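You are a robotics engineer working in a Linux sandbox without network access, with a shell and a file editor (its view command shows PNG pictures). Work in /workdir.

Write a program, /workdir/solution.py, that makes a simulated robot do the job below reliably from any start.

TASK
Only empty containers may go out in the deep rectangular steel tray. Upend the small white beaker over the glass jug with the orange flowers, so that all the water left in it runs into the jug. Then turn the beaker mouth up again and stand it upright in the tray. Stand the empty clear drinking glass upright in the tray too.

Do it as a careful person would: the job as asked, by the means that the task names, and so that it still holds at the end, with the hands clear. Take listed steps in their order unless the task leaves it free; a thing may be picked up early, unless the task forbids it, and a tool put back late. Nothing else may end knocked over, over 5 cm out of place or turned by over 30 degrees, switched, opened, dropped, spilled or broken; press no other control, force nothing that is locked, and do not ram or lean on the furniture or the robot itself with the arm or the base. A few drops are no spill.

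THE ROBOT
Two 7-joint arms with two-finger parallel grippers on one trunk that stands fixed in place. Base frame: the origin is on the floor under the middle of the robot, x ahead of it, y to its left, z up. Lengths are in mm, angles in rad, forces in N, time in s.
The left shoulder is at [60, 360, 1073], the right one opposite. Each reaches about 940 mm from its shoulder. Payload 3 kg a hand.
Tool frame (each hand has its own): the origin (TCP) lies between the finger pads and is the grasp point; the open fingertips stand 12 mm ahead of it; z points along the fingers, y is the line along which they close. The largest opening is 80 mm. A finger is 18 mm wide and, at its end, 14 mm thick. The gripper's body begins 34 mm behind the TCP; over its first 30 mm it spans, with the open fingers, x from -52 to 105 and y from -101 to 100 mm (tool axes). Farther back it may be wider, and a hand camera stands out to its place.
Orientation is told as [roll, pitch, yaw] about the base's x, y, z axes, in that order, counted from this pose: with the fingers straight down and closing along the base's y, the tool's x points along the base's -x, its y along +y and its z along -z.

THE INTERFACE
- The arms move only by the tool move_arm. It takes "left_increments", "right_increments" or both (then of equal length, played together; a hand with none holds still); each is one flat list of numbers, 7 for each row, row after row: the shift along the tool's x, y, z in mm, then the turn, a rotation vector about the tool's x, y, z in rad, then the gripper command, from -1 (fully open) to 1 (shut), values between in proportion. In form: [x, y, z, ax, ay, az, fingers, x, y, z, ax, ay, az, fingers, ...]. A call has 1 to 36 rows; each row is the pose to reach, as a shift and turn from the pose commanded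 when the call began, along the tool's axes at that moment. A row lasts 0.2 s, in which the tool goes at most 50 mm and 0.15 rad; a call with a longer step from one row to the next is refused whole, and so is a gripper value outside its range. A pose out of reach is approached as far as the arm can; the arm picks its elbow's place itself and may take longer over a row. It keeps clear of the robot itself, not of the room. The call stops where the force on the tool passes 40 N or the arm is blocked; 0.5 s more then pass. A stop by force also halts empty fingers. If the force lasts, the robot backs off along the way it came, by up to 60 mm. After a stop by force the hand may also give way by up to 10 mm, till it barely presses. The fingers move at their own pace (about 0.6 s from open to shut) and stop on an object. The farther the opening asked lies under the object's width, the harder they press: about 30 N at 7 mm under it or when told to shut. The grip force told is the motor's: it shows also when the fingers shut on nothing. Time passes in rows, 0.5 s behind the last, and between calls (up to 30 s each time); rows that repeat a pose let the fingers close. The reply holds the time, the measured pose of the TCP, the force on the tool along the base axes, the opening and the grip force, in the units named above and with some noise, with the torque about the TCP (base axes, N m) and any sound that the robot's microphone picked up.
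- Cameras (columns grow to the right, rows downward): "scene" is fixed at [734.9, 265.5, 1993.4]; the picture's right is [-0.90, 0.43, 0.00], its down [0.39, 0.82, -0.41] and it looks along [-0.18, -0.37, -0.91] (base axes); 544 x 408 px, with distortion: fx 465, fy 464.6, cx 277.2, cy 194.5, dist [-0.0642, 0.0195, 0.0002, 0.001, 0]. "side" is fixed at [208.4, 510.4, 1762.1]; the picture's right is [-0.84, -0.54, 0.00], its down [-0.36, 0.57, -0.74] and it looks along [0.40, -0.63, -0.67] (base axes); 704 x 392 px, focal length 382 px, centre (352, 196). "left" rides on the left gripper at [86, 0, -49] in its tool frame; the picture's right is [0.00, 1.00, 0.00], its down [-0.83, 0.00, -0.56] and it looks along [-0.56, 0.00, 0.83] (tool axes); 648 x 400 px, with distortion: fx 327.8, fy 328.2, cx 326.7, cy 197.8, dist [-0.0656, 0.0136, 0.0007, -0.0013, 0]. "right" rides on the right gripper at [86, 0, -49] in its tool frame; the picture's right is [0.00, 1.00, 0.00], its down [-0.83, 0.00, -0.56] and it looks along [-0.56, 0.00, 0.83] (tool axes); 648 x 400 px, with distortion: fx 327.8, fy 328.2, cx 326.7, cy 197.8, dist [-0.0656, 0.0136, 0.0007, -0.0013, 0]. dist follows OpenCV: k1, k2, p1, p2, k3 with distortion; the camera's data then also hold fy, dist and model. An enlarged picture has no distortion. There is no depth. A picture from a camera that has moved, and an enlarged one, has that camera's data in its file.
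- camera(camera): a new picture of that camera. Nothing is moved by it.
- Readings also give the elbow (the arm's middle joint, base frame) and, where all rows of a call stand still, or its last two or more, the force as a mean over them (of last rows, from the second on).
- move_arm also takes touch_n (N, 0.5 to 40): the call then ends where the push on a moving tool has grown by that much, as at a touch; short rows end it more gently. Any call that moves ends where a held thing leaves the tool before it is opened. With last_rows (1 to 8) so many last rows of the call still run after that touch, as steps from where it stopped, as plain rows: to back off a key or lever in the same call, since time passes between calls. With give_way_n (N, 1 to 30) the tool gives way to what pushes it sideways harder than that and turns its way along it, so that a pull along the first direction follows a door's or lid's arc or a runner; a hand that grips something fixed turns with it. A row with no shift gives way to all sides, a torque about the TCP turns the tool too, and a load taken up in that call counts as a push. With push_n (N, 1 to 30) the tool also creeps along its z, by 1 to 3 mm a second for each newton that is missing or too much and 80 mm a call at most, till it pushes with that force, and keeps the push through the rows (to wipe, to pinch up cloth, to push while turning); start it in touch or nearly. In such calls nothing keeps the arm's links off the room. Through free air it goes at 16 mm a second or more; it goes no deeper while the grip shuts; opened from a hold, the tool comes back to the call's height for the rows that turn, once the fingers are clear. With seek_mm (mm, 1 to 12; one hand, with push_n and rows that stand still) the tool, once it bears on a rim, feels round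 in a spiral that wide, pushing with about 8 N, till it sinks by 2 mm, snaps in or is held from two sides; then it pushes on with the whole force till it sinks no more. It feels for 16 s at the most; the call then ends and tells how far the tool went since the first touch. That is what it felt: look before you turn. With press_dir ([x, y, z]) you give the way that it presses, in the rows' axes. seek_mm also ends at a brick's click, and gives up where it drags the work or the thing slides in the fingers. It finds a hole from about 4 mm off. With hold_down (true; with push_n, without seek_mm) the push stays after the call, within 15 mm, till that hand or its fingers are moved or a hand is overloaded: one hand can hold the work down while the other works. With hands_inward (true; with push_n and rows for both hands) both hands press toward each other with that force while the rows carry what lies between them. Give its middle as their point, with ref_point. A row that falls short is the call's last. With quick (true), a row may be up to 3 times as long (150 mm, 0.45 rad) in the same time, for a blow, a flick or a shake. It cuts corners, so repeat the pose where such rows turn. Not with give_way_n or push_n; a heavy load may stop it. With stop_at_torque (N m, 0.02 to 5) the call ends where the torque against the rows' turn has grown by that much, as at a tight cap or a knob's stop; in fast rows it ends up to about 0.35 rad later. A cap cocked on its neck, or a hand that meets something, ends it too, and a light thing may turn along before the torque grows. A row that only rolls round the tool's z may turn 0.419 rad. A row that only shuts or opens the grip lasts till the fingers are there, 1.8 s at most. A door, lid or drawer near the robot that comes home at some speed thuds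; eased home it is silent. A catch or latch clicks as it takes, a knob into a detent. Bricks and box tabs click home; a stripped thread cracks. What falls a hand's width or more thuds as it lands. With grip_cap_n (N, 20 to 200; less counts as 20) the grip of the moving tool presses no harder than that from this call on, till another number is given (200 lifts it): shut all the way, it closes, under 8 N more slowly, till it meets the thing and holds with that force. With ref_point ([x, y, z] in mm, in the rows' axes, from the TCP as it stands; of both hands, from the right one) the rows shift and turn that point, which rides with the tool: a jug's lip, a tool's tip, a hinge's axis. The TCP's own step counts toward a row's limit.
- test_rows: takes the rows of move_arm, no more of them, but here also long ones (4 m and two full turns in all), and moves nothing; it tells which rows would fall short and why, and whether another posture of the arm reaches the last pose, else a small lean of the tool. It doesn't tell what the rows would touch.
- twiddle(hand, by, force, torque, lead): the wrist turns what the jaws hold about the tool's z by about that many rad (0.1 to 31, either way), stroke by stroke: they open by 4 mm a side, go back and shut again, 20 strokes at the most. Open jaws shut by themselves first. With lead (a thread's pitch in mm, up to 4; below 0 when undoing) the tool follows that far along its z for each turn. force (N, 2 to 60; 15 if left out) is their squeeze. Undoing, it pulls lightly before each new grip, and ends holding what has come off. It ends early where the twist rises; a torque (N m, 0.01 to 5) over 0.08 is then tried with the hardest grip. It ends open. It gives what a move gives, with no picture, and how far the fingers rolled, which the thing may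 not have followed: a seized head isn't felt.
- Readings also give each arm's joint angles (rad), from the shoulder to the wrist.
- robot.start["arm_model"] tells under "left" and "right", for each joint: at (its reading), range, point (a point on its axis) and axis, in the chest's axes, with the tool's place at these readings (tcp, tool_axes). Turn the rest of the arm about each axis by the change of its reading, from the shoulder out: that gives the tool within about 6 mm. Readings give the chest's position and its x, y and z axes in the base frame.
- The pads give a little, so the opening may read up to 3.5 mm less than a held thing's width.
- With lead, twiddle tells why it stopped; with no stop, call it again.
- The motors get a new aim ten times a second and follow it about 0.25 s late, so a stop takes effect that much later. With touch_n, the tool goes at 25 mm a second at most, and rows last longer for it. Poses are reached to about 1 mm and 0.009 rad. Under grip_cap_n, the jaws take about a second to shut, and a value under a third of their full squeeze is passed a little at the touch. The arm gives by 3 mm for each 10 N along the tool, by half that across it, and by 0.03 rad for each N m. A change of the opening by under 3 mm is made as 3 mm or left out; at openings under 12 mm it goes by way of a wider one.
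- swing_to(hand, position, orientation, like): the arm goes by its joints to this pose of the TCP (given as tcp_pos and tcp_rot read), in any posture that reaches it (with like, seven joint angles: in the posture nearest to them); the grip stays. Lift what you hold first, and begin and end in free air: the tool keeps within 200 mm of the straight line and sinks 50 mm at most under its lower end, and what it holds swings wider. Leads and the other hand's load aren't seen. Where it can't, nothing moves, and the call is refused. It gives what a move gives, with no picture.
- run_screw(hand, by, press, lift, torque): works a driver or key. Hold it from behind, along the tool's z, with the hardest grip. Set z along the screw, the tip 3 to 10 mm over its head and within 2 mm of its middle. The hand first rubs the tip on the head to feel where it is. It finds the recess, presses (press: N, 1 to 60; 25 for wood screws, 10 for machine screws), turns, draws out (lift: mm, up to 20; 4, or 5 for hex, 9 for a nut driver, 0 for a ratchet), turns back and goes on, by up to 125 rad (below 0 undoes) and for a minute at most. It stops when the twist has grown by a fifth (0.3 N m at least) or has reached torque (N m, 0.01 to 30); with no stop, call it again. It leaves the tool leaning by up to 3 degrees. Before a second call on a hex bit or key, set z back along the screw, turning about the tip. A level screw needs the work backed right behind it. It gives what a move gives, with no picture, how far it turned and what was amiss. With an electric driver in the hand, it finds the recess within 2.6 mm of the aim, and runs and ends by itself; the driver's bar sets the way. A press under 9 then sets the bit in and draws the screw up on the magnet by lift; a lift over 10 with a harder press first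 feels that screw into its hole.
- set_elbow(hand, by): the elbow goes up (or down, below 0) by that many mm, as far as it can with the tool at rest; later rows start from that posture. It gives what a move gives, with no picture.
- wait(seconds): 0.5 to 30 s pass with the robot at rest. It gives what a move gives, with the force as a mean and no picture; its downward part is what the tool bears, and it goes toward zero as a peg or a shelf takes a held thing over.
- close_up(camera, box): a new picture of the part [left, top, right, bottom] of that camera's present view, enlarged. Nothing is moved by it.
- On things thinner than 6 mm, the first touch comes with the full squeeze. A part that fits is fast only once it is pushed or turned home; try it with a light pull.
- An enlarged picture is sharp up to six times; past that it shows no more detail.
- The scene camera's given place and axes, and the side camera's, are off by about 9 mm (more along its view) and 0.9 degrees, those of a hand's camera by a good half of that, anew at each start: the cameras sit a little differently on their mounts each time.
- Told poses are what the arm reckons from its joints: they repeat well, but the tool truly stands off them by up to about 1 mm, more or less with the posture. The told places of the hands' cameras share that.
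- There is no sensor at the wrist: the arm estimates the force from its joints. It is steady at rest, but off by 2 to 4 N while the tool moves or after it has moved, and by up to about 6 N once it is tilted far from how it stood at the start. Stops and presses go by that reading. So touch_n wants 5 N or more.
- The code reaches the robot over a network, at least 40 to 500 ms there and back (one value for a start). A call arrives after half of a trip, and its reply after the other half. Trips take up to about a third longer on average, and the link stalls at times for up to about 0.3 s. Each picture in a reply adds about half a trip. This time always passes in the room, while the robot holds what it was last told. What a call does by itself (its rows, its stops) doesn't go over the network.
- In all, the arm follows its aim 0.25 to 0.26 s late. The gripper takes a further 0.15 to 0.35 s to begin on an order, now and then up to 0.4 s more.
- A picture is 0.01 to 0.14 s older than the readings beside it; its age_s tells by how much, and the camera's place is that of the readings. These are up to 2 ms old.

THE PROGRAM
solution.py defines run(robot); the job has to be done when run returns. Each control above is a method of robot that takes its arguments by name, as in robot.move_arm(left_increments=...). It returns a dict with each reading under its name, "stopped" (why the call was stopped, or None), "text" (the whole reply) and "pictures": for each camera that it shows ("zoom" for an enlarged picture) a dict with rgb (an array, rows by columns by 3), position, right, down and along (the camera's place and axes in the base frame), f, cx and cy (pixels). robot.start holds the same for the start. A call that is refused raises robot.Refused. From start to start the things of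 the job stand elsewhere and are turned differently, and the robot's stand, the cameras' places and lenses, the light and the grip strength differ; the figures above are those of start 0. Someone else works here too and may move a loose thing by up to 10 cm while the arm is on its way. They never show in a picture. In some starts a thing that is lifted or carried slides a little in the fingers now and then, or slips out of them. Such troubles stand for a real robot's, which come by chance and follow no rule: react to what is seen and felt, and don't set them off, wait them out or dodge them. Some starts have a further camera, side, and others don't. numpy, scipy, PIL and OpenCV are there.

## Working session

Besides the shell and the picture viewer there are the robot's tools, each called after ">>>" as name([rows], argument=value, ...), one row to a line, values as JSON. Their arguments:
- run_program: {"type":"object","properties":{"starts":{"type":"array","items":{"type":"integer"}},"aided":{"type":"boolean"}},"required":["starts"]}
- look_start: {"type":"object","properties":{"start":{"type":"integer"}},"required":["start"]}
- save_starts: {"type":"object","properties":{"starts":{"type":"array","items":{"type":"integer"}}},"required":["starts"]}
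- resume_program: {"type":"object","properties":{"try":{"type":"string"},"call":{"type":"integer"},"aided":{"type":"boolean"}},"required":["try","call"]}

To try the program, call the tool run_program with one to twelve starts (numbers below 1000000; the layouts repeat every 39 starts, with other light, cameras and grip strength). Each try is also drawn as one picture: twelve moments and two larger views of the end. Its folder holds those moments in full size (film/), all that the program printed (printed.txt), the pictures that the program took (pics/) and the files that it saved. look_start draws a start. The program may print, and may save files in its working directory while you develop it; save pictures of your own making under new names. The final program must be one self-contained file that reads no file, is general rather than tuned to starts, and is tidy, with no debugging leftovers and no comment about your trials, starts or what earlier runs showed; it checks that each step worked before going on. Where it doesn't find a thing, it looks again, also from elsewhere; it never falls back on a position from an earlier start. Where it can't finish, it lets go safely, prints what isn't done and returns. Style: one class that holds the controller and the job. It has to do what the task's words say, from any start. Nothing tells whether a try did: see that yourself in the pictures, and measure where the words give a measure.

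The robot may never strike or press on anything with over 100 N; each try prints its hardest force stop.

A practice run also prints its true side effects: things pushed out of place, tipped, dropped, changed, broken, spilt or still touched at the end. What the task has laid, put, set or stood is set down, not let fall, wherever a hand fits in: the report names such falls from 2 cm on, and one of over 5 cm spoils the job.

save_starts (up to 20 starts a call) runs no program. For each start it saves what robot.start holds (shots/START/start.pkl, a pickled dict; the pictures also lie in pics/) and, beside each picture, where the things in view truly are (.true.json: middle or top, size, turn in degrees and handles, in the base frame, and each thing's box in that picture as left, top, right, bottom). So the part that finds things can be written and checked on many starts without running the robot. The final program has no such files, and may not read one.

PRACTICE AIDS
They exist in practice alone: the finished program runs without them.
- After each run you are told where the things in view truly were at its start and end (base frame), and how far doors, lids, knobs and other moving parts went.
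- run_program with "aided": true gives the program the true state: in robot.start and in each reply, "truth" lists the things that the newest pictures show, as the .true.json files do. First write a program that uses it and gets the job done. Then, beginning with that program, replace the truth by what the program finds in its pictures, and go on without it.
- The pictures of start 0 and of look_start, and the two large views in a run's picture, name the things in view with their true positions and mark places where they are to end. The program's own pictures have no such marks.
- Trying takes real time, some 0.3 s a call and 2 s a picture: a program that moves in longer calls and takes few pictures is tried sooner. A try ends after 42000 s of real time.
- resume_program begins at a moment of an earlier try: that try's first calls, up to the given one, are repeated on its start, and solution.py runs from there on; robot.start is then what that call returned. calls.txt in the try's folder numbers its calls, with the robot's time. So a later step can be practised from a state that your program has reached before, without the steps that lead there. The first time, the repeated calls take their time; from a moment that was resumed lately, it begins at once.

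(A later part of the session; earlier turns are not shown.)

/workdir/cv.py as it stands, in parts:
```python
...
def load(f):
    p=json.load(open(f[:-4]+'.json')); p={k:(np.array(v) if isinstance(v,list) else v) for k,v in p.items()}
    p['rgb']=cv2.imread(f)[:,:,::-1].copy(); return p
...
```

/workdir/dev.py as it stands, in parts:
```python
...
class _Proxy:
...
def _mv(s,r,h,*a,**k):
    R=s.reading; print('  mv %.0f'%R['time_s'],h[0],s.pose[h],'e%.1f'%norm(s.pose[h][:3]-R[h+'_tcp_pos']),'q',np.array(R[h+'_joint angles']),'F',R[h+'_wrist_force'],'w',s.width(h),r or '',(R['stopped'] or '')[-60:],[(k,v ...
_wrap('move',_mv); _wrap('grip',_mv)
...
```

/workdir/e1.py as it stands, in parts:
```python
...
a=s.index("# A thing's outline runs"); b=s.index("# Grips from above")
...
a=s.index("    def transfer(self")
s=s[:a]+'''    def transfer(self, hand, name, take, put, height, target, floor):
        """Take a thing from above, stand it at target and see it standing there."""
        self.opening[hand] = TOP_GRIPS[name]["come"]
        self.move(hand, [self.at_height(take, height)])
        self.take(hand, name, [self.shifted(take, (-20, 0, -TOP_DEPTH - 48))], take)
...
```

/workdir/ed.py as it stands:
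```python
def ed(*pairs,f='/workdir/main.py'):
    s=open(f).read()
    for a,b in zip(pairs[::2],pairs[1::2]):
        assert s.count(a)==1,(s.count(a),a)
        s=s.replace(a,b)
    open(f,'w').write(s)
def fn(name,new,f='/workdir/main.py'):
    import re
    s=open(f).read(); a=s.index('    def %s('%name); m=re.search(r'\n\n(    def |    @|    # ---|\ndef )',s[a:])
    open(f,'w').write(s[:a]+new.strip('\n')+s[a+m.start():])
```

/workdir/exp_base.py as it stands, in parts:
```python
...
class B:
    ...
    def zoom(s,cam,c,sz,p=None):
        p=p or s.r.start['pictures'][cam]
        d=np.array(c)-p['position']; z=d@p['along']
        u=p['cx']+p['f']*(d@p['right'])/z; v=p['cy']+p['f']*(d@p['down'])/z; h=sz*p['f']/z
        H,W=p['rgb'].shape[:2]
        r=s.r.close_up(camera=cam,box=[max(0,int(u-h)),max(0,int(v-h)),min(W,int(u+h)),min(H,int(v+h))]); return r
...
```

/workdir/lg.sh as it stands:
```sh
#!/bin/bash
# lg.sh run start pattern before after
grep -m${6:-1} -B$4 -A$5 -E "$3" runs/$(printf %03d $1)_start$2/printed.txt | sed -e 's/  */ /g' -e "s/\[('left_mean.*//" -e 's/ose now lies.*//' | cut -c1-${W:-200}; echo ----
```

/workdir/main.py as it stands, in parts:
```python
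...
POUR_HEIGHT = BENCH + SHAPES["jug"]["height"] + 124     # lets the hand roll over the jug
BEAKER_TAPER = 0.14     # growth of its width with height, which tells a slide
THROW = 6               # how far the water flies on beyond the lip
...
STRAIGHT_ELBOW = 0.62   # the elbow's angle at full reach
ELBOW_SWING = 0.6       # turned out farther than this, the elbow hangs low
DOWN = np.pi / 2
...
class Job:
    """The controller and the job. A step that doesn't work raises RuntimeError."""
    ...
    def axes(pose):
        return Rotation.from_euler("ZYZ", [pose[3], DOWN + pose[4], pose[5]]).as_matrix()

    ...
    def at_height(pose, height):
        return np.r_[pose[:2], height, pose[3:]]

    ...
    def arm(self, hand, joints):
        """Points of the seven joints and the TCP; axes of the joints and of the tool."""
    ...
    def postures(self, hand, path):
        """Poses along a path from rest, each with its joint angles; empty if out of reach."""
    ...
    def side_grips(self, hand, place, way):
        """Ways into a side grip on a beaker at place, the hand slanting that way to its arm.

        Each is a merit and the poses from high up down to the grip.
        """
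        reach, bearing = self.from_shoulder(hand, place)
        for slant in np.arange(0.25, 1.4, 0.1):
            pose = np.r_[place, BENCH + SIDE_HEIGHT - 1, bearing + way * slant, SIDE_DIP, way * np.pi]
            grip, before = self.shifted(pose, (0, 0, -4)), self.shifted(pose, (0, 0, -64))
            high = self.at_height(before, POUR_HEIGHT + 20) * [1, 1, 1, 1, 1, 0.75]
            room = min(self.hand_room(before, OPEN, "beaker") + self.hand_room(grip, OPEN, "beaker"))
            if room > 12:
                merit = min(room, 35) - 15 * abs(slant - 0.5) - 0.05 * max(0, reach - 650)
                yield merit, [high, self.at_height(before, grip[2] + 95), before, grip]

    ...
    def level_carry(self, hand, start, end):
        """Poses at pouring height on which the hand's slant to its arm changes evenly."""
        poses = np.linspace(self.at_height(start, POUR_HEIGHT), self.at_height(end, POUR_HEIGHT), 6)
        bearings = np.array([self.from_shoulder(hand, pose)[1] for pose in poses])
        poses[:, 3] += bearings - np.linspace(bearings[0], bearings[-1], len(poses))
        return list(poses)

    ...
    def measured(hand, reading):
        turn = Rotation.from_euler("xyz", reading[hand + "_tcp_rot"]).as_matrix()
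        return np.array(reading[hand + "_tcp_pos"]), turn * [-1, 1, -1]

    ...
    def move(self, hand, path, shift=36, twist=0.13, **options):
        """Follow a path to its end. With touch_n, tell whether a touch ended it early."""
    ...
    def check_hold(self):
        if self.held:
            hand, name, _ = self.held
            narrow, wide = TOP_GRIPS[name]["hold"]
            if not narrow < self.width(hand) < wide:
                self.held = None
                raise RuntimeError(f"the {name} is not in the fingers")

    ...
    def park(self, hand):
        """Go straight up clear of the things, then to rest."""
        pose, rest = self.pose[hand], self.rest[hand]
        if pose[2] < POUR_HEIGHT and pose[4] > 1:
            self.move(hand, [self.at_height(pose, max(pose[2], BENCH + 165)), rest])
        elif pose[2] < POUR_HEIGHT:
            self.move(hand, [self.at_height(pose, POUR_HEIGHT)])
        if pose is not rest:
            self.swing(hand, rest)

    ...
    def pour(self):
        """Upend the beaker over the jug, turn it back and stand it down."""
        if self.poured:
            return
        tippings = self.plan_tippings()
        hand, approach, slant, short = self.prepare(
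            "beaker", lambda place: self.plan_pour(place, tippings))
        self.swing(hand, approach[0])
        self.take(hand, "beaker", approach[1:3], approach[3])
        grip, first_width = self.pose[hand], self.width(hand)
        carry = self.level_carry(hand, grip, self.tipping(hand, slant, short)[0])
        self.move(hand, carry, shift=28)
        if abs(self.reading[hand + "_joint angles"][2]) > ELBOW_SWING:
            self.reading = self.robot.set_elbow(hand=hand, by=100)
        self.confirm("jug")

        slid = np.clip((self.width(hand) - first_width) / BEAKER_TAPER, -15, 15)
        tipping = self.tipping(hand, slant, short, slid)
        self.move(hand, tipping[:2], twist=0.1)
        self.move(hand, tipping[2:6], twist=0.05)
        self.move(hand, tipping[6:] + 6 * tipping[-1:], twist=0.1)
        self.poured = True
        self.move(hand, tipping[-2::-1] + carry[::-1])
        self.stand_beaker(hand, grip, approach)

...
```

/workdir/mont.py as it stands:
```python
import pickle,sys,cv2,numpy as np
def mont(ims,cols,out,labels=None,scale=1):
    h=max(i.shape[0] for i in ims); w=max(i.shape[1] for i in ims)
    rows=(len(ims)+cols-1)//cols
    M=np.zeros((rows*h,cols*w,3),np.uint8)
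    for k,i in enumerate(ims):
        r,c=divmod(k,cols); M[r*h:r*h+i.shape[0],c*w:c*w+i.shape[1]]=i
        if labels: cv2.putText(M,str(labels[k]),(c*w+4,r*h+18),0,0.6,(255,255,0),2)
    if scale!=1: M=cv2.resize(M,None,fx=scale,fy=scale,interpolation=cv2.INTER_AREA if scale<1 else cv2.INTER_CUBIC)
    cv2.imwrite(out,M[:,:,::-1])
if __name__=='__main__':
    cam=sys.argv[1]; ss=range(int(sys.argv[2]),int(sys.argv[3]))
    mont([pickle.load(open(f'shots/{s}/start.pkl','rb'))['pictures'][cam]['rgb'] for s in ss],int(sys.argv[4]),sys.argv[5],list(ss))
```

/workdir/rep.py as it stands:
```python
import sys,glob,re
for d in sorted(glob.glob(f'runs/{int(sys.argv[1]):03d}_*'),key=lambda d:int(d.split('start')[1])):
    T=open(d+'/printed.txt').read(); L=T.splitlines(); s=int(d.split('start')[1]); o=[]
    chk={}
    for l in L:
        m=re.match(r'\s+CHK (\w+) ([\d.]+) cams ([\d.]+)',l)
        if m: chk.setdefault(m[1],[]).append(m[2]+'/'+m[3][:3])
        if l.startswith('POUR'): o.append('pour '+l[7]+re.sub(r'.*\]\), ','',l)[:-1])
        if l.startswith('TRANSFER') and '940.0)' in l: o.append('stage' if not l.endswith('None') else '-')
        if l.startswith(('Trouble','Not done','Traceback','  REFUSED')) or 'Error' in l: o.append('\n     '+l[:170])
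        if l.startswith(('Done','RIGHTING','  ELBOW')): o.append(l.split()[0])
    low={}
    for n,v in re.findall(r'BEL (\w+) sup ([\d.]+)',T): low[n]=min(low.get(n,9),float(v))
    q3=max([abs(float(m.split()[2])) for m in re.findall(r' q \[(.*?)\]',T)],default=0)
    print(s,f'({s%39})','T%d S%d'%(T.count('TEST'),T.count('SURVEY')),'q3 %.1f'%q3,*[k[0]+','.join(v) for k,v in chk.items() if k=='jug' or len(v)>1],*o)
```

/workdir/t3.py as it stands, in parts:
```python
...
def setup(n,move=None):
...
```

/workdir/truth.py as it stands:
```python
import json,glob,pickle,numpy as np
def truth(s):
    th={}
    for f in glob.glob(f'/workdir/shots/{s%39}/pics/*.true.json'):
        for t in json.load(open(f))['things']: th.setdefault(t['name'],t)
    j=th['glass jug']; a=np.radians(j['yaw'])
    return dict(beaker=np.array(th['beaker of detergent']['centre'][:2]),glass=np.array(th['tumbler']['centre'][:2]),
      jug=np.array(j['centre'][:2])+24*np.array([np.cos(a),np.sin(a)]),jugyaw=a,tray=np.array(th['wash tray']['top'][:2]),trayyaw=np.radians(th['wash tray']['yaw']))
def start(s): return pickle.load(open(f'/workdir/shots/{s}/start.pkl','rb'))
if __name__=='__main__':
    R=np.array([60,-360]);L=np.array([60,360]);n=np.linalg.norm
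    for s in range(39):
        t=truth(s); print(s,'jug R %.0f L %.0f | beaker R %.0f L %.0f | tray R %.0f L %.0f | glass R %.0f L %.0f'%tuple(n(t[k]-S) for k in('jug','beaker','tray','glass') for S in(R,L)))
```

>>> run_program(starts=[43,61,62,75,58,71,59,66,76,55,67,46])

```text
start 43: the program ran to its end; ended at 297 s after 195 calls; force stops 0; side effects: none; picture: runs/016_start43/film.png
truly, at the start (base frame, mm): beaker of detergent middle [576.0, -209.0, 978.0], turned -80.0 degrees; glass jug middle [890.0, 47.0, 1023.0], turned 106.0 degrees; wash tray top [626.0, 50.0, 944.0], turned 126.0 degrees; tumbler middle [590.0, 329.0, 986.0], turned -114.0 degrees
truly, at the end (base frame, mm): beaker of detergent middle [594.0, 91.0, 982.0], turned -4.0 degrees; glass jug middle [890.0, 47.0, 1023.0], turned 106.0 degrees; wash tray top [626.0, 50.0, 944.0], turned 126.0 degrees; tumbler middle [654.0, 18.0, 990.0], turned -129.0 degrees
truly, parts that move: parts scale tare button slides from 0 (shut) to 2 (open) mm: -0 at the start, -0 to -0 on the way, -0 at the end; degreaser spray trigger turns from 0 (shut) to 20 (open) degrees: -0 at the start, -0 to -0 on the way, -0 at the end

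start 61: the program ran to its end; ended at 230 s after 144 calls; force stops 0; side effects: none; picture: runs/016_start61/film.png
truly, at the start (base frame, mm): beaker of detergent middle [449.0, -368.0, 978.0], turned -82.0 degrees; glass jug middle [903.0, 105.0, 1023.0], turned 13.0 degrees; wash tray top [486.0, 50.0, 944.0], turned -62.0 degrees; tumbler middle [457.0, 364.0, 986.0], turned -52.0 degrees
truly, at the end (base frame, mm): beaker of detergent middle [512.0, 3.0, 982.0], turned 5.0 degrees; glass jug middle [903.0, 105.0, 1023.0], turned 13.0 degrees; wash tray top [486.0, 50.0, 944.0], turned -62.0 degrees; tumbler middle [468.0, 91.0, 990.0], turned -72.0 degrees
truly, parts that move: degreaser spray trigger turns from 0 (shut) to 20 (open) degrees: -0 at the start, -0 to -0 on the way, -0 at the end; parts scale tare button slides from 0 (shut) to 2 (open) mm: -0 at the start, -0 to -0 on the way, -0 at the end; start key of the bath slides from 0 (shut) to 2 (open) mm: -0 at the start, -0 to -0 on the way, -0 at the end; time dial of the bath turns from 0 (shut) to 108 (open) degrees: 0 at the start, 0 to 0 on the way, 0 at the end; phone side key slides from 0 (shut) to 1 (open) mm: -0 at the start, -0 to -0 on the way, -0 at the end

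start 62: the program ran to its end; ended at 244 s after 168 calls; force stops 0; side effects: none; picture: runs/016_start62/film.png
truly, at the start (base frame, mm): beaker of detergent middle [690.0, -19.0, 978.0], turned 134.0 degrees; glass jug middle [837.0, 23.0, 1023.0], turned 171.0 degrees; wash tray top [517.0, 101.0, 944.0], turned 94.0 degrees; tumbler middle [621.0, 316.0, 986.0], turned 34.0 degrees
truly, at the end (base frame, mm): beaker of detergent middle [520.0, 50.0, 982.0], turned 169.0 degrees; glass jug middle [837.0, 23.0, 1023.0], turned 171.0 degrees; wash tray top [517.0, 101.0, 944.0], turned 94.0 degrees; tumbler middle [512.0, 144.0, 990.0], turned 2.0 degrees
truly, parts that move: degreaser spray trigger turns from 0 (shut) to 20 (open) degrees: -0 at the start, -0 to -0 on the way, -0 at the end

start 75: the program ran to its end; ended at 209 s after 149 calls; force stops 0; side effects: none; picture: runs/016_start75/film.png
truly, at the start (base frame, mm): beaker of detergent middle [357.0, -271.0, 978.0], turned -131.0 degrees; glass jug middle [632.0, -112.0, 1023.0], turned -62.0 degrees; wash tray top [388.0, -118.0, 944.0], turned 180.0 degrees; tumbler middle [317.0, 165.0, 986.0], turned -21.0 degrees
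truly, at the end (base frame, mm): beaker of detergent middle [441.0, -117.0, 982.0], turned -157.0 degrees; glass jug middle [632.0, -112.0, 1023.0], turned -62.0 degrees; wash tray top [388.0, -118.0, 944.0], turned 180.0 degrees; tumbler middle [347.0, -116.0, 990.0], turned -43.0 degrees
truly, parts that move: degreaser spray trigger turns from 0 (shut) to 20 (open) degrees: -0 at the start, -0 to -0 on the way, -0 at the end

start 58: the program ran to its end; ended at 257 s after 166 calls; force stops 0; side effects: none; picture: runs/016_start58/film.png
truly, at the start (base frame, mm): beaker of detergent middle [675.0, -214.0, 978.0], turned 137.0 degrees; glass jug middle [920.0, 62.0, 1023.0], turned -90.0 degrees; wash tray top [694.0, 41.0, 944.0], turned 166.0 degrees; tumbler middle [553.0, 310.0, 986.0], turned 127.0 degrees
truly, at the end (base frame, mm): beaker of detergent middle [641.0, 54.0, 982.0], turned 137.0 degrees; glass jug middle [920.0, 62.0, 1023.0], turned -90.0 degrees; wash tray top [694.0, 41.0, 944.0], turned 166.0 degrees; tumbler middle [733.0, 31.0, 990.0], turned 85.0 degrees
truly, parts that move: degreaser spray trigger turns from 0 (shut) to 20 (open) degrees: -0 at the start, -0 to -0 on the way, -0 at the end; parts scale tare button slides from 0 (shut) to 2 (open) mm: -0 at the start, -0 to -0 on the way, -0 at the end; start key of the bath slides from 0 (shut) to 2 (open) mm: -0 at the start, -0 to -0 on the way, -0 at the end; time dial of the bath turns from 0 (shut) to 108 (open) degrees: 0 at the start, 0 to 0 on the way, 0 at the end

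start 71: the program ran to its end; ended at 264 s after 197 calls; force stops 0; side effects: none; picture: runs/016_start71/film.png
truly, at the start (base frame, mm): beaker of detergent middle [612.0, -103.0, 978.0], turned 147.0 degrees; glass jug middle [897.0, 106.0, 1023.0], turned -97.0 degrees; wash tray top [607.0, 97.0, 944.0], turned -71.0 degrees; tumbler middle [531.0, 369.0, 986.0], turned 90.0 degrees
truly, at the end (base frame, mm): beaker of detergent middle [623.0, 47.0, 982.0], turned 129.0 degrees; glass jug middle [897.0, 106.0, 1023.0], turned -97.0 degrees; wash tray top [607.0, 97.0, 944.0], turned -71.0 degrees; tumbler middle [592.0, 137.0, 990.0], turned 67.0 degrees
truly, parts that move: degreaser spray trigger turns from 0 (shut) to 20 (open) degrees: -0 at the start, -0 to -0 on the way, -0 at the end; parts scale tare button slides from 0 (shut) to 2 (open) mm: -0 at the start, -0 to -0 on the way, -0 at the end

start 59: the program ran to its end; ended at 270 s after 152 calls; force stops 0; side effects: none; picture: runs/016_start59/film.png
truly, at the start (base frame, mm): beaker of detergent middle [367.0, -318.0, 978.0], turned -62.0 degrees; glass jug middle [817.0, 15.0, 1023.0], turned -11.0 degrees; wash tray top [466.0, -25.0, 944.0], turned 9.0 degrees; tumbler middle [469.0, 164.0, 986.0], turned -27.0 degrees
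truly, at the end (base frame, mm): beaker of detergent middle [414.0, -33.0, 982.0], turned -27.0 degrees; glass jug middle [817.0, 15.0, 1023.0], turned -11.0 degrees; wash tray top [466.0, -25.0, 944.0], turned 9.0 degrees; tumbler middle [507.0, -21.0, 990.0], turned -41.0 degrees
truly, parts that move: degreaser spray trigger turns from 0 (shut) to 20 (open) degrees: -0 at the start, -0 to -0 on the way, -0 at the end; phone side key slides from 0 (shut) to 1 (open) mm: -0 at the start, -0 to -0 on the way, -0 at the end

start 66: the program ran to its end; ended at 264 s after 173 calls; force stops 0; side effects: none; picture: runs/016_start66/film.png
truly, at the start (base frame, mm): beaker of detergent middle [350.0, -318.0, 978.0], turned 134.0 degrees; glass jug middle [848.0, -52.0, 1023.0], turned 158.0 degrees; wash tray top [407.0, -115.0, 944.0], turned -94.0 degrees; tumbler middle [392.0, 331.0, 986.0], turned -23.0 degrees
truly, at the end (base frame, mm): beaker of detergent middle [405.0, -166.0, 982.0], turned -174.0 degrees; glass jug middle [848.0, -52.0, 1023.0], turned 158.0 degrees; wash tray top [407.0, -115.0, 944.0], turned -94.0 degrees; tumbler middle [412.0, -68.0, 990.0], turned -67.0 degrees
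truly, parts that move: degreaser spray trigger turns from 0 (shut) to 20 (open) degrees: -0 at the start, -0 to -0 on the way, -0 at the end; phone side key slides from 0 (shut) to 1 (open) mm: -0 at the start, -0 to -0 on the way, -0 at the end; parts scale tare button slides from 0 (shut) to 2 (open) mm: -0 at the start, -0 to -0 on the way, -0 at the end

start 76: the program ran to its end; ended at 265 s after 176 calls; force stops 0; side effects: none; picture: runs/016_start76/film.png
truly, at the start (base frame, mm): beaker of detergent middle [478.0, -44.0, 978.0], turned 154.0 degrees; glass jug middle [904.0, 95.0, 1023.0], turned -174.0 degrees; wash tray top [583.0, 195.0, 944.0], turned 18.0 degrees; tumbler middle [512.0, 443.0, 986.0], turned 25.0 degrees
truly, at the end (base frame, mm): beaker of detergent middle [532.0, 179.0, 982.0], turned 178.0 degrees; glass jug middle [904.0, 95.0, 1023.0], turned -174.0 degrees; wash tray top [583.0, 195.0, 944.0], turned 18.0 degrees; tumbler middle [624.0, 206.0, 990.0], turned -1.0 degrees
truly, parts that move: degreaser spray trigger turns from 0 (shut) to 20 (open) degrees: -0 at the start, -0 to -0 on the way, -0 at the end

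start 55: the program ran to its end; ended at 219 s after 154 calls; force stops 0; side effects: none; picture: runs/016_start55/film.png
truly, at the start (base frame, mm): beaker of detergent middle [370.0, -279.0, 978.0], turned -121.0 degrees; glass jug middle [767.0, 92.0, 1023.0], turned 179.0 degrees; wash tray top [461.0, 17.0, 944.0], turned 84.0 degrees; tumbler middle [457.0, 219.0, 986.0], turned -171.0 degrees
truly, at the end (base frame, mm): beaker of detergent middle [455.0, -36.0, 982.0], turned -84.0 degrees; glass jug middle [767.0, 92.0, 1023.0], turned 179.0 degrees; wash tray top [461.0, 17.0, 944.0], turned 84.0 degrees; tumbler middle [467.0, 60.0, 990.0], turned 151.0 degrees
truly, parts that move: degreaser spray trigger turns from 0 (shut) to 20 (open) degrees: -0 at the start, -0 to -0 on the way, -0 at the end; parts scale tare button slides from 0 (shut) to 2 (open) mm: -0 at the start, -0 to -0 on the way, -0 at the end; phone side key slides from 0 (shut) to 1 (open) mm: -0 at the start, -0 to -0 on the way, -0 at the end

start 67: the program ran to its end; ended at 275 s after 192 calls; force stops 0; side effects: none; picture: runs/016_start67/film.png
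truly, at the start (base frame, mm): beaker of detergent middle [737.0, 36.0, 978.0], turned -115.0 degrees; glass jug middle [882.0, 122.0, 1023.0], turned -178.0 degrees; wash tray top [515.0, 95.0, 944.0], turned 95.0 degrees; tumbler middle [505.0, 394.0, 986.0], turned 124.0 degrees
truly, at the end (base frame, mm): beaker of detergent middle [519.0, 44.0, 982.0], turned 158.0 degrees; glass jug middle [882.0, 122.0, 1023.0], turned -178.0 degrees; wash tray top [515.0, 95.0, 944.0], turned 95.0 degrees; tumbler middle [508.0, 135.0, 990.0], turned 94.0 degrees
truly, parts that move: degreaser spray trigger turns from 0 (shut) to 20 (open) degrees: -0 at the start, -0 to -0 on the way, -0 at the end; phone side key slides from 0 (shut) to 1 (open) mm: -0 at the start, -0 to -0 on the way, -0 at the end

start 46: the program ran to its end; ended at 249 s after 146 calls; force stops 0; side effects: none; picture: runs/016_start46/film.png
truly, at the start (base frame, mm): beaker of detergent middle [488.0, -368.0, 978.0], turned -159.0 degrees; glass jug middle [753.0, 49.0, 1023.0], turned -79.0 degrees; wash tray top [492.0, -183.0, 944.0], turned -89.0 degrees; tumbler middle [534.0, 371.0, 986.0], turned -29.0 degrees
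truly, at the end (base frame, mm): beaker of detergent middle [495.0, -234.0, 982.0], turned 173.0 degrees; glass jug middle [753.0, 49.0, 1023.0], turned -79.0 degrees; wash tray top [492.0, -183.0, 944.0], turned -89.0 degrees; tumbler middle [495.0, -135.0, 990.0], turned -79.0 degrees
truly, parts that move: degreaser spray trigger turns from 0 (shut) to 20 (open) degrees: -0 at the start, -0 to -0 on the way, -0 at the end; parts scale tare button slides from 0 (shut) to 2 (open) mm: -0 at the start, -0 to -0 on the way, -0 at the end
```

```bash
cd /workdir && python3 rep.py 16
```

```text
43 (4) T0 S1 q3 0.4 j7.48/3.9 stage pour l(-0.4, 0) 
     Trouble: the beaker is not seen where it was expected. Done:
46 (7) T0 S1 q3 0.7 j7.18/3.7 pour r(0.4, 0) ELBOW Done:
55 (16) T0 S1 q3 1.7 j8.24/3.9 pour r(0.4, 0) ELBOW Done:
58 (19) T0 S1 q3 0.4 j8.30/4.0 stage pour l(-0.3, 12) Done:
59 (20) T0 S1 q3 0.7 j9.45/4.0 pour l(0.75, 0) Done:
61 (22) T0 S1 q3 0.4 j8.77/4.0 pour l(-0.4, 0) Done:
62 (23) T0 S1 q3 0.4 j8.51/4.0 stage pour r(0.4, 0) Done:
66 (27) T0 S1 q3 1.6 j8.30/4.0 pour r(0.4, 0) ELBOW 
     Trouble: the beaker is not seen where it was expected. Done:
67 (28) T0 S1 q3 1.3 j7.21/3.6,3.41/2.0 stage pour l(-0.4, 0) 
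     Trouble: the beaker is not in the fingers. Done:
71 (32) T0 S1 q3 0.4 j7.82/4.0,4.38/2.5 stage pour l(-0.4, 0) 
     Trouble: the beaker is not seen where it was expected. Done:
75 (36) T0 S1 q3 1.0 j9.79/4.0 pour r(0.4, 0) ELBOW Done:
76 (37) T0 S1 q3 0.5 j6.87/4.0 pour l(0.75, 6) 
     Trouble: the beaker is not seen where it was expected. Done:
```

```bash
cd /workdir && cat > emp.py <<'E'
import sys,glob,json,cv2,numpy as np
from mont import mont
ims=[];lab=[]
for d in sorted(sum((glob.glob(f'runs/{int(r):03d}_*') for r in sys.argv[1:]),[]),key=lambda d:int(d.split('start')[1])):
    fs=[]
    for f in sorted(glob.glob(d+'/pics/*zoom.json')):
        p=json.load(open(f))
        if 1160<p['position'][2]<1200 and abs(p['along'][2]+.745)<.03: fs.append(f[:-4]+'png')
    for f,t in zip((fs[0],fs[-1]) if fs else (),('before','after')):
        im=cv2.imread(f)[:,:,::-1]; h,w=im.shape[:2]; r=int(h*.33)
        ims.append(cv2.resize(im[h//2-r:h//2+r,w//2-r:w//2+r],(170,170),interpolation=cv2.INTER_AREA)); lab.append(d.split('start')[1]+' '+t)
mont(ims,8,'v/a.png',lab)
E
python3 emp.py 16; for s in 55 66 75; do W=130 ./lg.sh 16 $s "POUR" 0 22 | grep -E "mv|ELBOW" | sed 's/ F .*//'; done
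```

```text
 swing mv 93 r [ 352.94 -339.12 1250. 1.31 0.25 2.36] e0.9 q [-0.67 -0.82 -0.04 2.64 1.18 1.9 0.41]
 mv 95 r [ 352.94 -339.12 1086.99 1.31 0.25 3.14] e1.2 q [-0.75 -0.63 0.09 2.88 1.15 1.75 0.79]
 mv 97 r [ 352.49 -340.05 1006.83 1.31 0.25 3.14] e0.6 q [-0.73 -0.39 0.11 2.91 1.16 1.6 0.55]
 mv 98 r [ 356.24 -327.37 1003.37 1.31 0.25 3.14] e0.7 q [-0.7 -0.39 0.13 2.92 1.2 1.58 0.56]
 mv 100 r [ 367.93 -284.36 991.99 1.31 0.25 3.14] e0.5 q [-0.63 -0.39 0.25 2.96 1.38 1.51 0.54]
 mv 102 r [ 367.93 -284.36 991.99 1.31 0.25 3.14] e0.3 q [-0.63 -0.39 0.25 2.96 1.38 1.51 0.54]
 mv 108 r [ 747.22 62.74 1230. 0.98 0.25 3.14] e1.5 q [-0.09 0.54 0.87 1.49 1.23 0.16 1.46]
 ELBOW [0.028, 0.485, 0.696, 1.475, 1.347, 0.223, 1.419]
 mv 112 r [ 775.47 71.46 1230. 0.98 0.25 2.75] e0.7 q [0.08 0.58 0.66 1.35 1.18 0.23 1.16]
 mv 119 r [ 767.15 76.99 1230. 0.98 0.23 1.18] e1.0 q [-0.09 0.67 0.95 1.4 0.94 0.1 -0.34]
 mv 124 r [ 744.85 91.85 1230. 0.98 -0.1 0. ] e0.6 q [-0.31 1.33 1.67 1.58 0.2 -0.31 -1.56]
 mv 136 r [ 367.93 -284.36 1230. 1.31 0.25 3.14] e3.7 q [-0.47 -0.87 -0. 2.73 1.27 1.7 1.24]
 mv 139 r [ 367.93 -284.36 1016.99 1.31 0.25 3.14] e0.9 q [-0.45 -0.48 0.05 2.97 1.32 1.47 0.65]
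 swing mv 100 r [ 334.67 -376.78 1250. 1.3 0.25 2.36] e0.5 q [-0.83 -0.78 -0.04 2.61 1.11 2.03 0.35]
 mv 102 r [ 334.67 -376.78 1086.99 1.3 0.25 3.14] e0.6 q [-0.92 -0.58 0.09 2.83 1.04 1.85 0.72]
 mv 104 r [ 333.78 -375.3 1006.83 1.3 0.25 3.14] e0.2 q [-0.93 -0.36 0.15 2.88 1.04 1.68 0.5 ]
 mv 105 r [ 336.98 -362.08 1003.37 1.3 0.25 3.14] e1.2 q [-0.9 -0.38 0.17 2.91 1.09 1.66 0.51]
 mv 108 r [ 349.07 -319.18 991.99 1.3 0.25 3.14] e1.1 q [-0.81 -0.4 0.26 2.96 1.24 1.59 0.52]
 mv 110 r [ 349.07 -319.18 991.99 1.3 0.25 3.14] e1.4 q [-0.8 -0.41 0.26 2.96 1.24 1.59 0.52]
 mv 117 r [ 825.07 -71.8 1230. 0.79 0.25 3.14] e2.3 q [-0.25 0.57 0.85 1.45 1.16 0.15 1.51]
 ELBOW [-0.143, 0.518, 0.688, 1.431, 1.286, 0.215, 1.464]
 mv 121 r [ 855.64 -67.43 1230. 0.79 0.25 2.75] e1.4 q [-0.07 0.63 0.64 1.29 1.09 0.24 1.23]
 mv 128 r [ 848.53 -60.42 1230. 0.79 0.23 1.18] e0.8 q [-0.26 0.72 0.96 1.36 0.82 0.09 -0.24]
 mv 134 r [ 829.46 -41.6 1230. 0.79 -0.1 0. ] e0.7 q [-0.47 1.31 1.6 1.52 0.05 -0.27 -1.39]
 mv 145 r [ 349.07 -319.18 1230. 1.3 0.25 3.14] e1.2 q [-0.62 -0.88 -0.02 2.73 1.2 1.83 1.2 ]
 mv 148 r [ 349.07 -319.18 1016.99 1.3 0.25 3.14] e0.5 q [-0.61 -0.48 0.04 2.96 1.19 1.57 0.61]
 mv 152 r [ 349.5 -319.3 991.7 1.3 0.25 3.14] e0.0 q [-0.6 -0.38 0.05 2.97 1.22 1.52 0.53]
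 mv 153 r [ 349.5 -319.3 991.7 1.3 0.25 3.14] e0.1 q [-0.6 -0.38 0.05 2.97 1.22 1.52 0.53]
 swing mv 90 r [ 348.29 -331.47 1250. 1.45 0.25 2.36] e0.6 q [-0.64 -0.74 -0.03 2.59 1.13 1.99 0.35]
 mv 92 r [ 348.29 -331.47 1086.99 1.45 0.25 3.14] e0.7 q [-0.73 -0.55 0.1 2.81 1.07 1.81 0.73]
 mv 93 r [ 348.45 -330.83 1006.83 1.45 0.25 3.14] e0.3 q [-0.72 -0.33 0.13 2.85 1.07 1.65 0.52]
 mv 94 r [ 351.01 -318.25 1003.37 1.45 0.25 3.14] e1.0 q [-0.69 -0.34 0.15 2.87 1.11 1.62 0.53]
 mv 96 r [ 356.59 -274.03 991.99 1.45 0.25 3.14] e1.0 q [-0.6 -0.35 0.23 2.92 1.27 1.55 0.52]
 mv 98 r [ 356.59 -274.03 991.99 1.45 0.25 3.14] e1.0 q [-0.6 -0.35 0.23 2.92 1.27 1.55 0.52]
 mv 104 r [ 636.95 -161.21 1230. 0.77 0.25 3.14] e0.7 q [-0.75 -0.36 0.92 2.21 1.94 0.73 1.25]
 ELBOW [-0.569, -0.293, 0.777, 2.208, 1.915, 0.661, 1.223]
 mv 106 r [ 665.46 -159.53 1230. 0.77 0.25 2.75] e0.3 q [-0.61 -0.18 0.83 2.11 1.89 0.6 0.8 ]
 mv 114 r [ 658.49 -152.38 1230. 0.77 0.23 1.18] e0.4 q [-0.68 -0.23 0.91 2.14 1.94 0.63 -0.78]
 mv 119 r [ 639.78 -133.19 1230. 0.77 -0.1 0. ] e0.7 q [-0.8 -0.32 1. 2.28 2.45 0.94 -2.31]
 mv 129 r [ 356.59 -274.03 1230. 1.45 0.25 3.14] e1.5 q [-0.47 -0.84 0.01 2.71 1.24 1.81 1.19]
 mv 132 r [ 356.59 -274.03 1016.99 1.45 0.25 3.14] e0.5 q [-0.46 -0.43 0.07 2.92 1.23 1.55 0.61]
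 mv 135 r [ 357.1 -274.6 991.3 1.45 0.25 3.14] e0.0 q [-0.45 -0.34 0.08 2.92 1.24 1.51 0.53]
 mv 136 r [ 357.1 -274.6 991.3 1.45 0.25 3.14] e0.0 q [-0.45 -0.34 0.08 2.92 1.24 1.51 0.53]
 mv 139 r [ 349.82 -332.28 1086.99 1.45 0.25 3.14] e0.9 q [-0.56 -0.55 -0.06 2.82 1.04 1.73 0.77]
```

View /workdir/v/a.png

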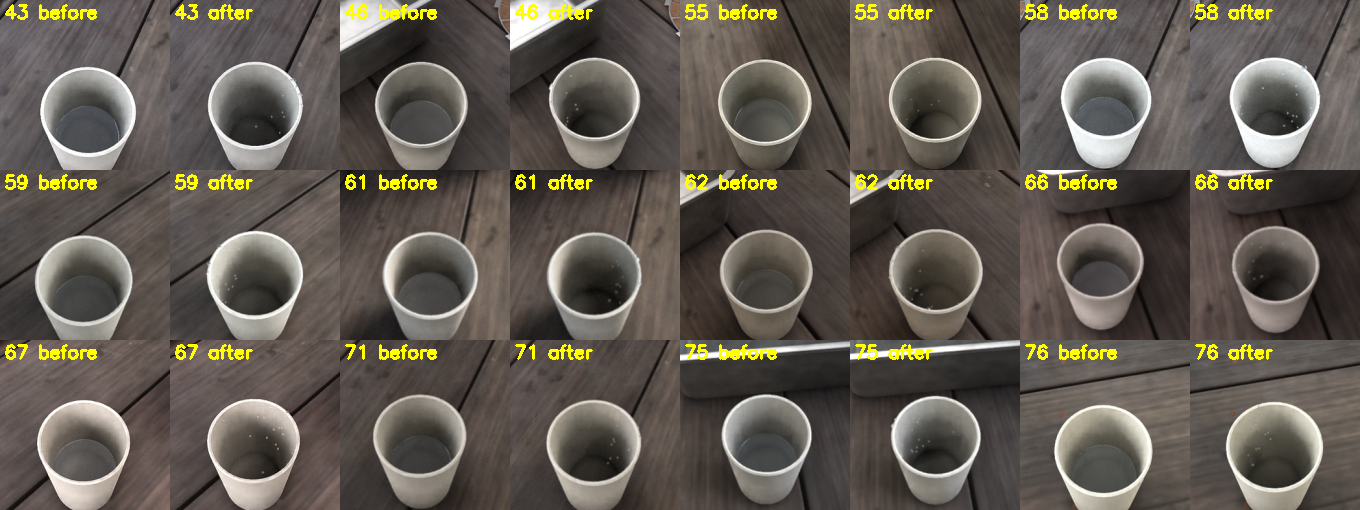

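```bash
cd /workdir && python3 - <<'E'
from t3 import *
j=setup(16)
for h,qa,p in (('right',[-.09,.54,.87,1.49,1.23,.16,1.46],[747.22,62.74,1230,.98,.25,np.pi]),('right',[-.75,-.36,.92,2.21,1.94,.73,1.25],[636.95,-161.21,1230,.77,.25,np.pi]),('right',[.91,.68,-.8,1.27,1.89,.69,1.57],[836.13,-19.74,1230,.84,.25,np.pi]),('left',[-.14,.79,.68,1.1,.76,.22,1.86],[914.72,138.6,1230,-.68,.25,-np.pi])):
    p=np.array(p); qb=j.postures(h,[p])[-1][1]; up=j.axes(p)[2]; D=[]
    for q in np.linspace(qa,qb,11):
        P,A=j.arm(h,q); D.append([*(P[7]-p[:3]),np.degrees(np.arccos(min(1,up@A[7:,2])))])
    print(qb,np.abs(D).max(0))
E
grep -E " q \[ *[-0-9.]+ +[-0-9.]+ +-?1\.[1-9]" runs/016_start67/printed.txt | sed -e 's/  */ /g' -e 's/ F .*//'; W=200 ./lg.sh 16 67 "not in the fingers" 3 9 | sed 's/ q \[[^]]*\]//'
```

```text
[0.55 0.41 0.   1.46 1.63 0.42 1.39] [ 0.9   7.67 34.32  3.09]
[ 0.31 -0.2   0.    2.19  1.86  0.47  1.13] [ 7.1   2.89 30.23  2.87]
[0.41 0.56 0.   1.26 1.51 0.42 1.53] [ 7.43  6.55 29.31  2.5 ]
[0.25 0.71 0.   1.03 1.36 0.43 1.69] [ 2.42  1.34 25.15  2.33]
 mv 155 l [ 861.82 124.16 1230. -0.69 -0.1 -0. ] e0.8 q [-0.49 0.92 1.28 1.24 1.92 0.12 -2.78]
 mv 192 l [ 564.14 522.29 1038. 0.31 1.57 0. ] e0.9 F [1.9, -0.1, 0.0] w 79.9 
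 mv 195 l [564.14 522.29 992. 0.31 1.57 0. ] e0.2 F [0.9, 1.2, 0.5] w 79.9 
 mv 196 l [564.14 522.29 992. 0.31 1.57 0. ] e0.3 F [0.9, 1.2, 0.5] w 0.0 
Trouble: the beaker is not in the fingers.
 mv 200 l [ 300. 330. 1430. -0.2 1.57 -0. ] e2.2 F [-0.2, 0.6, -1.7] w 0.0 
 swing mv 201 l [ 300. 330. 1430. -0.2 1.57 -0. ] e0.3 F [-0.1, -2.1, -1.1] w 0.0 
 mv 203 l [ 300. 330. 1430. -0.2 1.57 -0. ] e0.4 F [-0.1, -2.1, -1.2] w 79.9 
 gs tray ri,le,sc,si, [(3.95, 513, 95), (0.7, 506, 154), (0.66, 545, 130)]
BEL tray sup 3.93 [513.7 95.81] err [nan nan] yaw -84
 gs beaker le,sc,si, [(2.9, 579, 606)]
BEL beaker sup 2.90 [579.07 606.93] err [nan nan] yaw 0
 gs beaker le,sc,si, [(2.88, 579, 607)]
BEL beaker sup 2.88 [579.18 607.03] err [nan nan] yaw 0
----
```

```bash
cd /workdir && cat > qs.py <<'E'
import sys,re,glob
for d in sorted(glob.glob(f'runs/{int(sys.argv[1]):03d}_*')):
    L=[l for l in open(d+'/printed.txt') if ' mv ' in l and ' 1230. ' in l]
    Q=[[float(x) for x in re.search(r' q \[(.*?)\]',l)[1].split()] for l in L]
    print(d.split('start')[1],'q2',[q[1] for q in Q[:-1]],'q3',[q[2] for q in Q[:-1]],'q6',[q[5] for q in Q[:-1]])
E
python3 qs.py 16; python3 - <<'E'
from t3 import *
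j=setup(16)
h,qa,p='right',[-.09,.54,.87,1.49,1.23,.16,1.46],np.array([747.22,62.74,1230,.98,.25,np.pi])
print([round(j.arm(h,q)[0][7][2]) for q in np.linspace(qa,j.postures(h,[p])[-1][1],5)])
E
```

```text
43 q2 [0.61, 0.75, 0.72, 0.65] q3 [-0.18, -0.21, -0.18, -0.04] q6 [0.48, 0.51, 0.48, 0.56]
46 q2 [0.41, 0.45, 0.44, 0.4] q3 [0.68, 0.3, 0.31, 0.28] q6 [0.26, 0.35, 0.35, 0.58]
55 q2 [0.54, 0.58, 0.67, 1.33] q3 [0.87, 0.66, 0.95, 1.67] q6 [0.16, 0.23, 0.1, -0.31]
58 q2 [0.76, 0.95, 0.93, 0.86] q3 [-0.2, -0.25, -0.22, 0.17] q6 [0.38, 0.42, 0.39, 0.31]
59 q2 [0.66, 0.82, 0.78, 0.75] q3 [-0.24, -0.23, -0.37, -0.68] q6 [0.79, 0.84, 0.78, 0.72]
61 q2 [0.75, 0.95, 0.91, 0.8] q3 [-0.27, -0.31, -0.31, -0.04] q6 [0.51, 0.57, 0.54, 0.51]
62 q2 [0.5, 0.63, 0.61, 0.56] q3 [-0.01, -0.09, 0.01, 0.03] q6 [0.42, 0.46, 0.42, 0.56]
66 q2 [0.57, 0.63, 0.72, 1.31] q3 [0.85, 0.64, 0.96, 1.6] q6 [0.15, 0.24, 0.09, -0.27]
67 q2 [0.49, 0.6, 0.63, 0.92] q3 [0.44, 0.41, 0.68, 1.28] q6 [0.3, 0.3, 0.21, 0.12]
71 q2 [0.64, 0.79, 0.76, 0.69] q3 [-0.11, -0.13, -0.09, 0.14] q6 [0.46, 0.49, 0.46, 0.5]
75 q2 [-0.36, -0.18, -0.23, -0.32] q3 [0.92, 0.83, 0.91, 1.0] q6 [0.73, 0.6, 0.63, 0.94]
76 q2 [0.66, 0.86, 0.81, 0.72] q3 [-0.08, -0.06, -0.17, -0.45] q6 [0.84, 0.89, 0.84, 0.79]
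[1228, 1203, 1196, 1205, 1230]
```

```bash
cd /workdir && python3 - <<'E'
from ed import ed,fn
ed('''BEAKER_TAPER = 0.14''','''CARRY_HEIGHT = POUR_HEIGHT + 30         # the hand sinks while the arm changes its posture
BEAKER_TAPER = 0.14''',
'self.at_height(before, POUR_HEIGHT + 20)','self.at_height(before, CARRY_HEIGHT)',
'self.at_height(start, POUR_HEIGHT), self.at_height(end, POUR_HEIGHT), 6','*(self.at_height(pose, CARRY_HEIGHT) for pose in (start, end)), 6',
'Poses at pouring height on which','Poses at carrying height on which',
'ELBOW_SWING = 0.6       # turned out farther than this, the elbow hangs low','ELBOW_SWING = 0.25      # turned out farther, the elbow sinks as the hand rolls',
'            self.reading = self.robot.set_elbow(hand=hand, by=100)\n','            self.swing(hand, *approach, *carry)\n',
'self.move(hand, [self.at_height(pose, POUR_HEIGHT)])','self.move(hand, [self.at_height(pose, CARRY_HEIGHT)])')
fn('swing','''
    def swing(self, hand, *path):
        """Go by the joints to a path's end, in free air, and into the posture planned for it."""
        pose, postures = path[-1], self.postures(hand, path)
        angles = Rotation.from_matrix(self.axes(pose) * [-1, 1, -1]).as_euler("xyz")
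        joints = postures[-1][1].tolist() if postures else self.reading[hand + "_joint angles"]
        try:
            self.reading = self.robot.swing_to(hand=hand, position=pose[:3].tolist(),
                                               orientation=angles.tolist(), like=joints)
        except self.robot.Refused:
            self.move(hand, [pose])
        if self.reading["stopped"]:
            position, axes = self.measured(hand, self.reading)
            yaw, tilt, roll = Rotation.from_matrix(axes).as_euler("ZYZ")
            self.pose[hand] = np.r_[position, yaw, tilt - DOWN, np.copysign(roll, pose[5] or roll)]
            raise RuntimeError(f"the {hand} arm stopped: {self.reading['stopped']}")
        self.pose[hand] = pose
        self.check_hold()
''')
s=open('dev.py').read()
s=s.replace("'F',R[h+'_wrist_force']","'el%.0f,%.0f'%tuple(R[h+'_elbow'][::2]),'F',R[h+'_wrist_force']")
open('dev.py','w').write(s)
s=open('rep.py').read()
s=s.replace("'q3 %.1f'%q3","'q3 %.1f el%d'%(q3,min([int(b) for a,b in re.findall(r' el(-?\\d+),(\\d+)',T) if int(a)>200]))")
open('rep.py','w').write(s)
E
python3 t3.py > v/t3.txt; grep -c POUR v/t3.txt; grep -E "FAIL|STAGE|POUR l" v/t3.txt | cut -c1-110
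cat > noside.py <<'E'

def run(robot):
    r=_Proxy(robot); r.start=dict(robot.start); r.start['pictures']={c:p for c,p in robot.start['pictures'].items() if c!='side'}
    Job(r).run(); print(' '*3000)
E
cat main.py dev.py noside.py > solution.py
```

```text
39
4|b r z165 r537>576 rm 27 134 STAGE[ 635. -324.]|POUR l d-0.25 sl-0.40 sh0 low1162|b r z165 r576>700 rm 134 12
19|b r z165 r632>558 rm 53 112 STAGE[ 610. -259.]|POUR l d-0.25 sl-0.30 sh12 low1162|b r z165 r558>715 rm 112 
20|POUR l d0.45 sl0.75 sh0 low1162|b r z165 r309>482 rm 89 12|g l z165 r455>588 rm 28 12|1s
22|POUR l d-0.25 sl-0.40 sh0 low1162|b r z165 r389>579 rm 73 12|g l z165 r398>481 rm 99 12|1s
23|b r z165 r716>568 rm 14 32 STAGE[565. -99.]|POUR r d0.45 sl0.40 sh0 low1162|b r z165 r568>616 rm 32 12|g l 
28|b l z165 r750>524 rm 25 17 STAGE[561. 516.]|POUR l d-1.06 sl-0.40 sh0 low1162|b l z165 r524>558 rm 17 12|g 
32|b r z165 r608>538 rm 22 111 STAGE[ 588. -253.]|POUR l d-0.25 sl-0.40 sh0 low1162|b r z165 r538>695 rm 111 1
37|POUR l d0.55 sl0.75 sh0 low1162|b l z165 r581>506 rm 35 12|g l z165 r461>585 rm 39 11|1s
```

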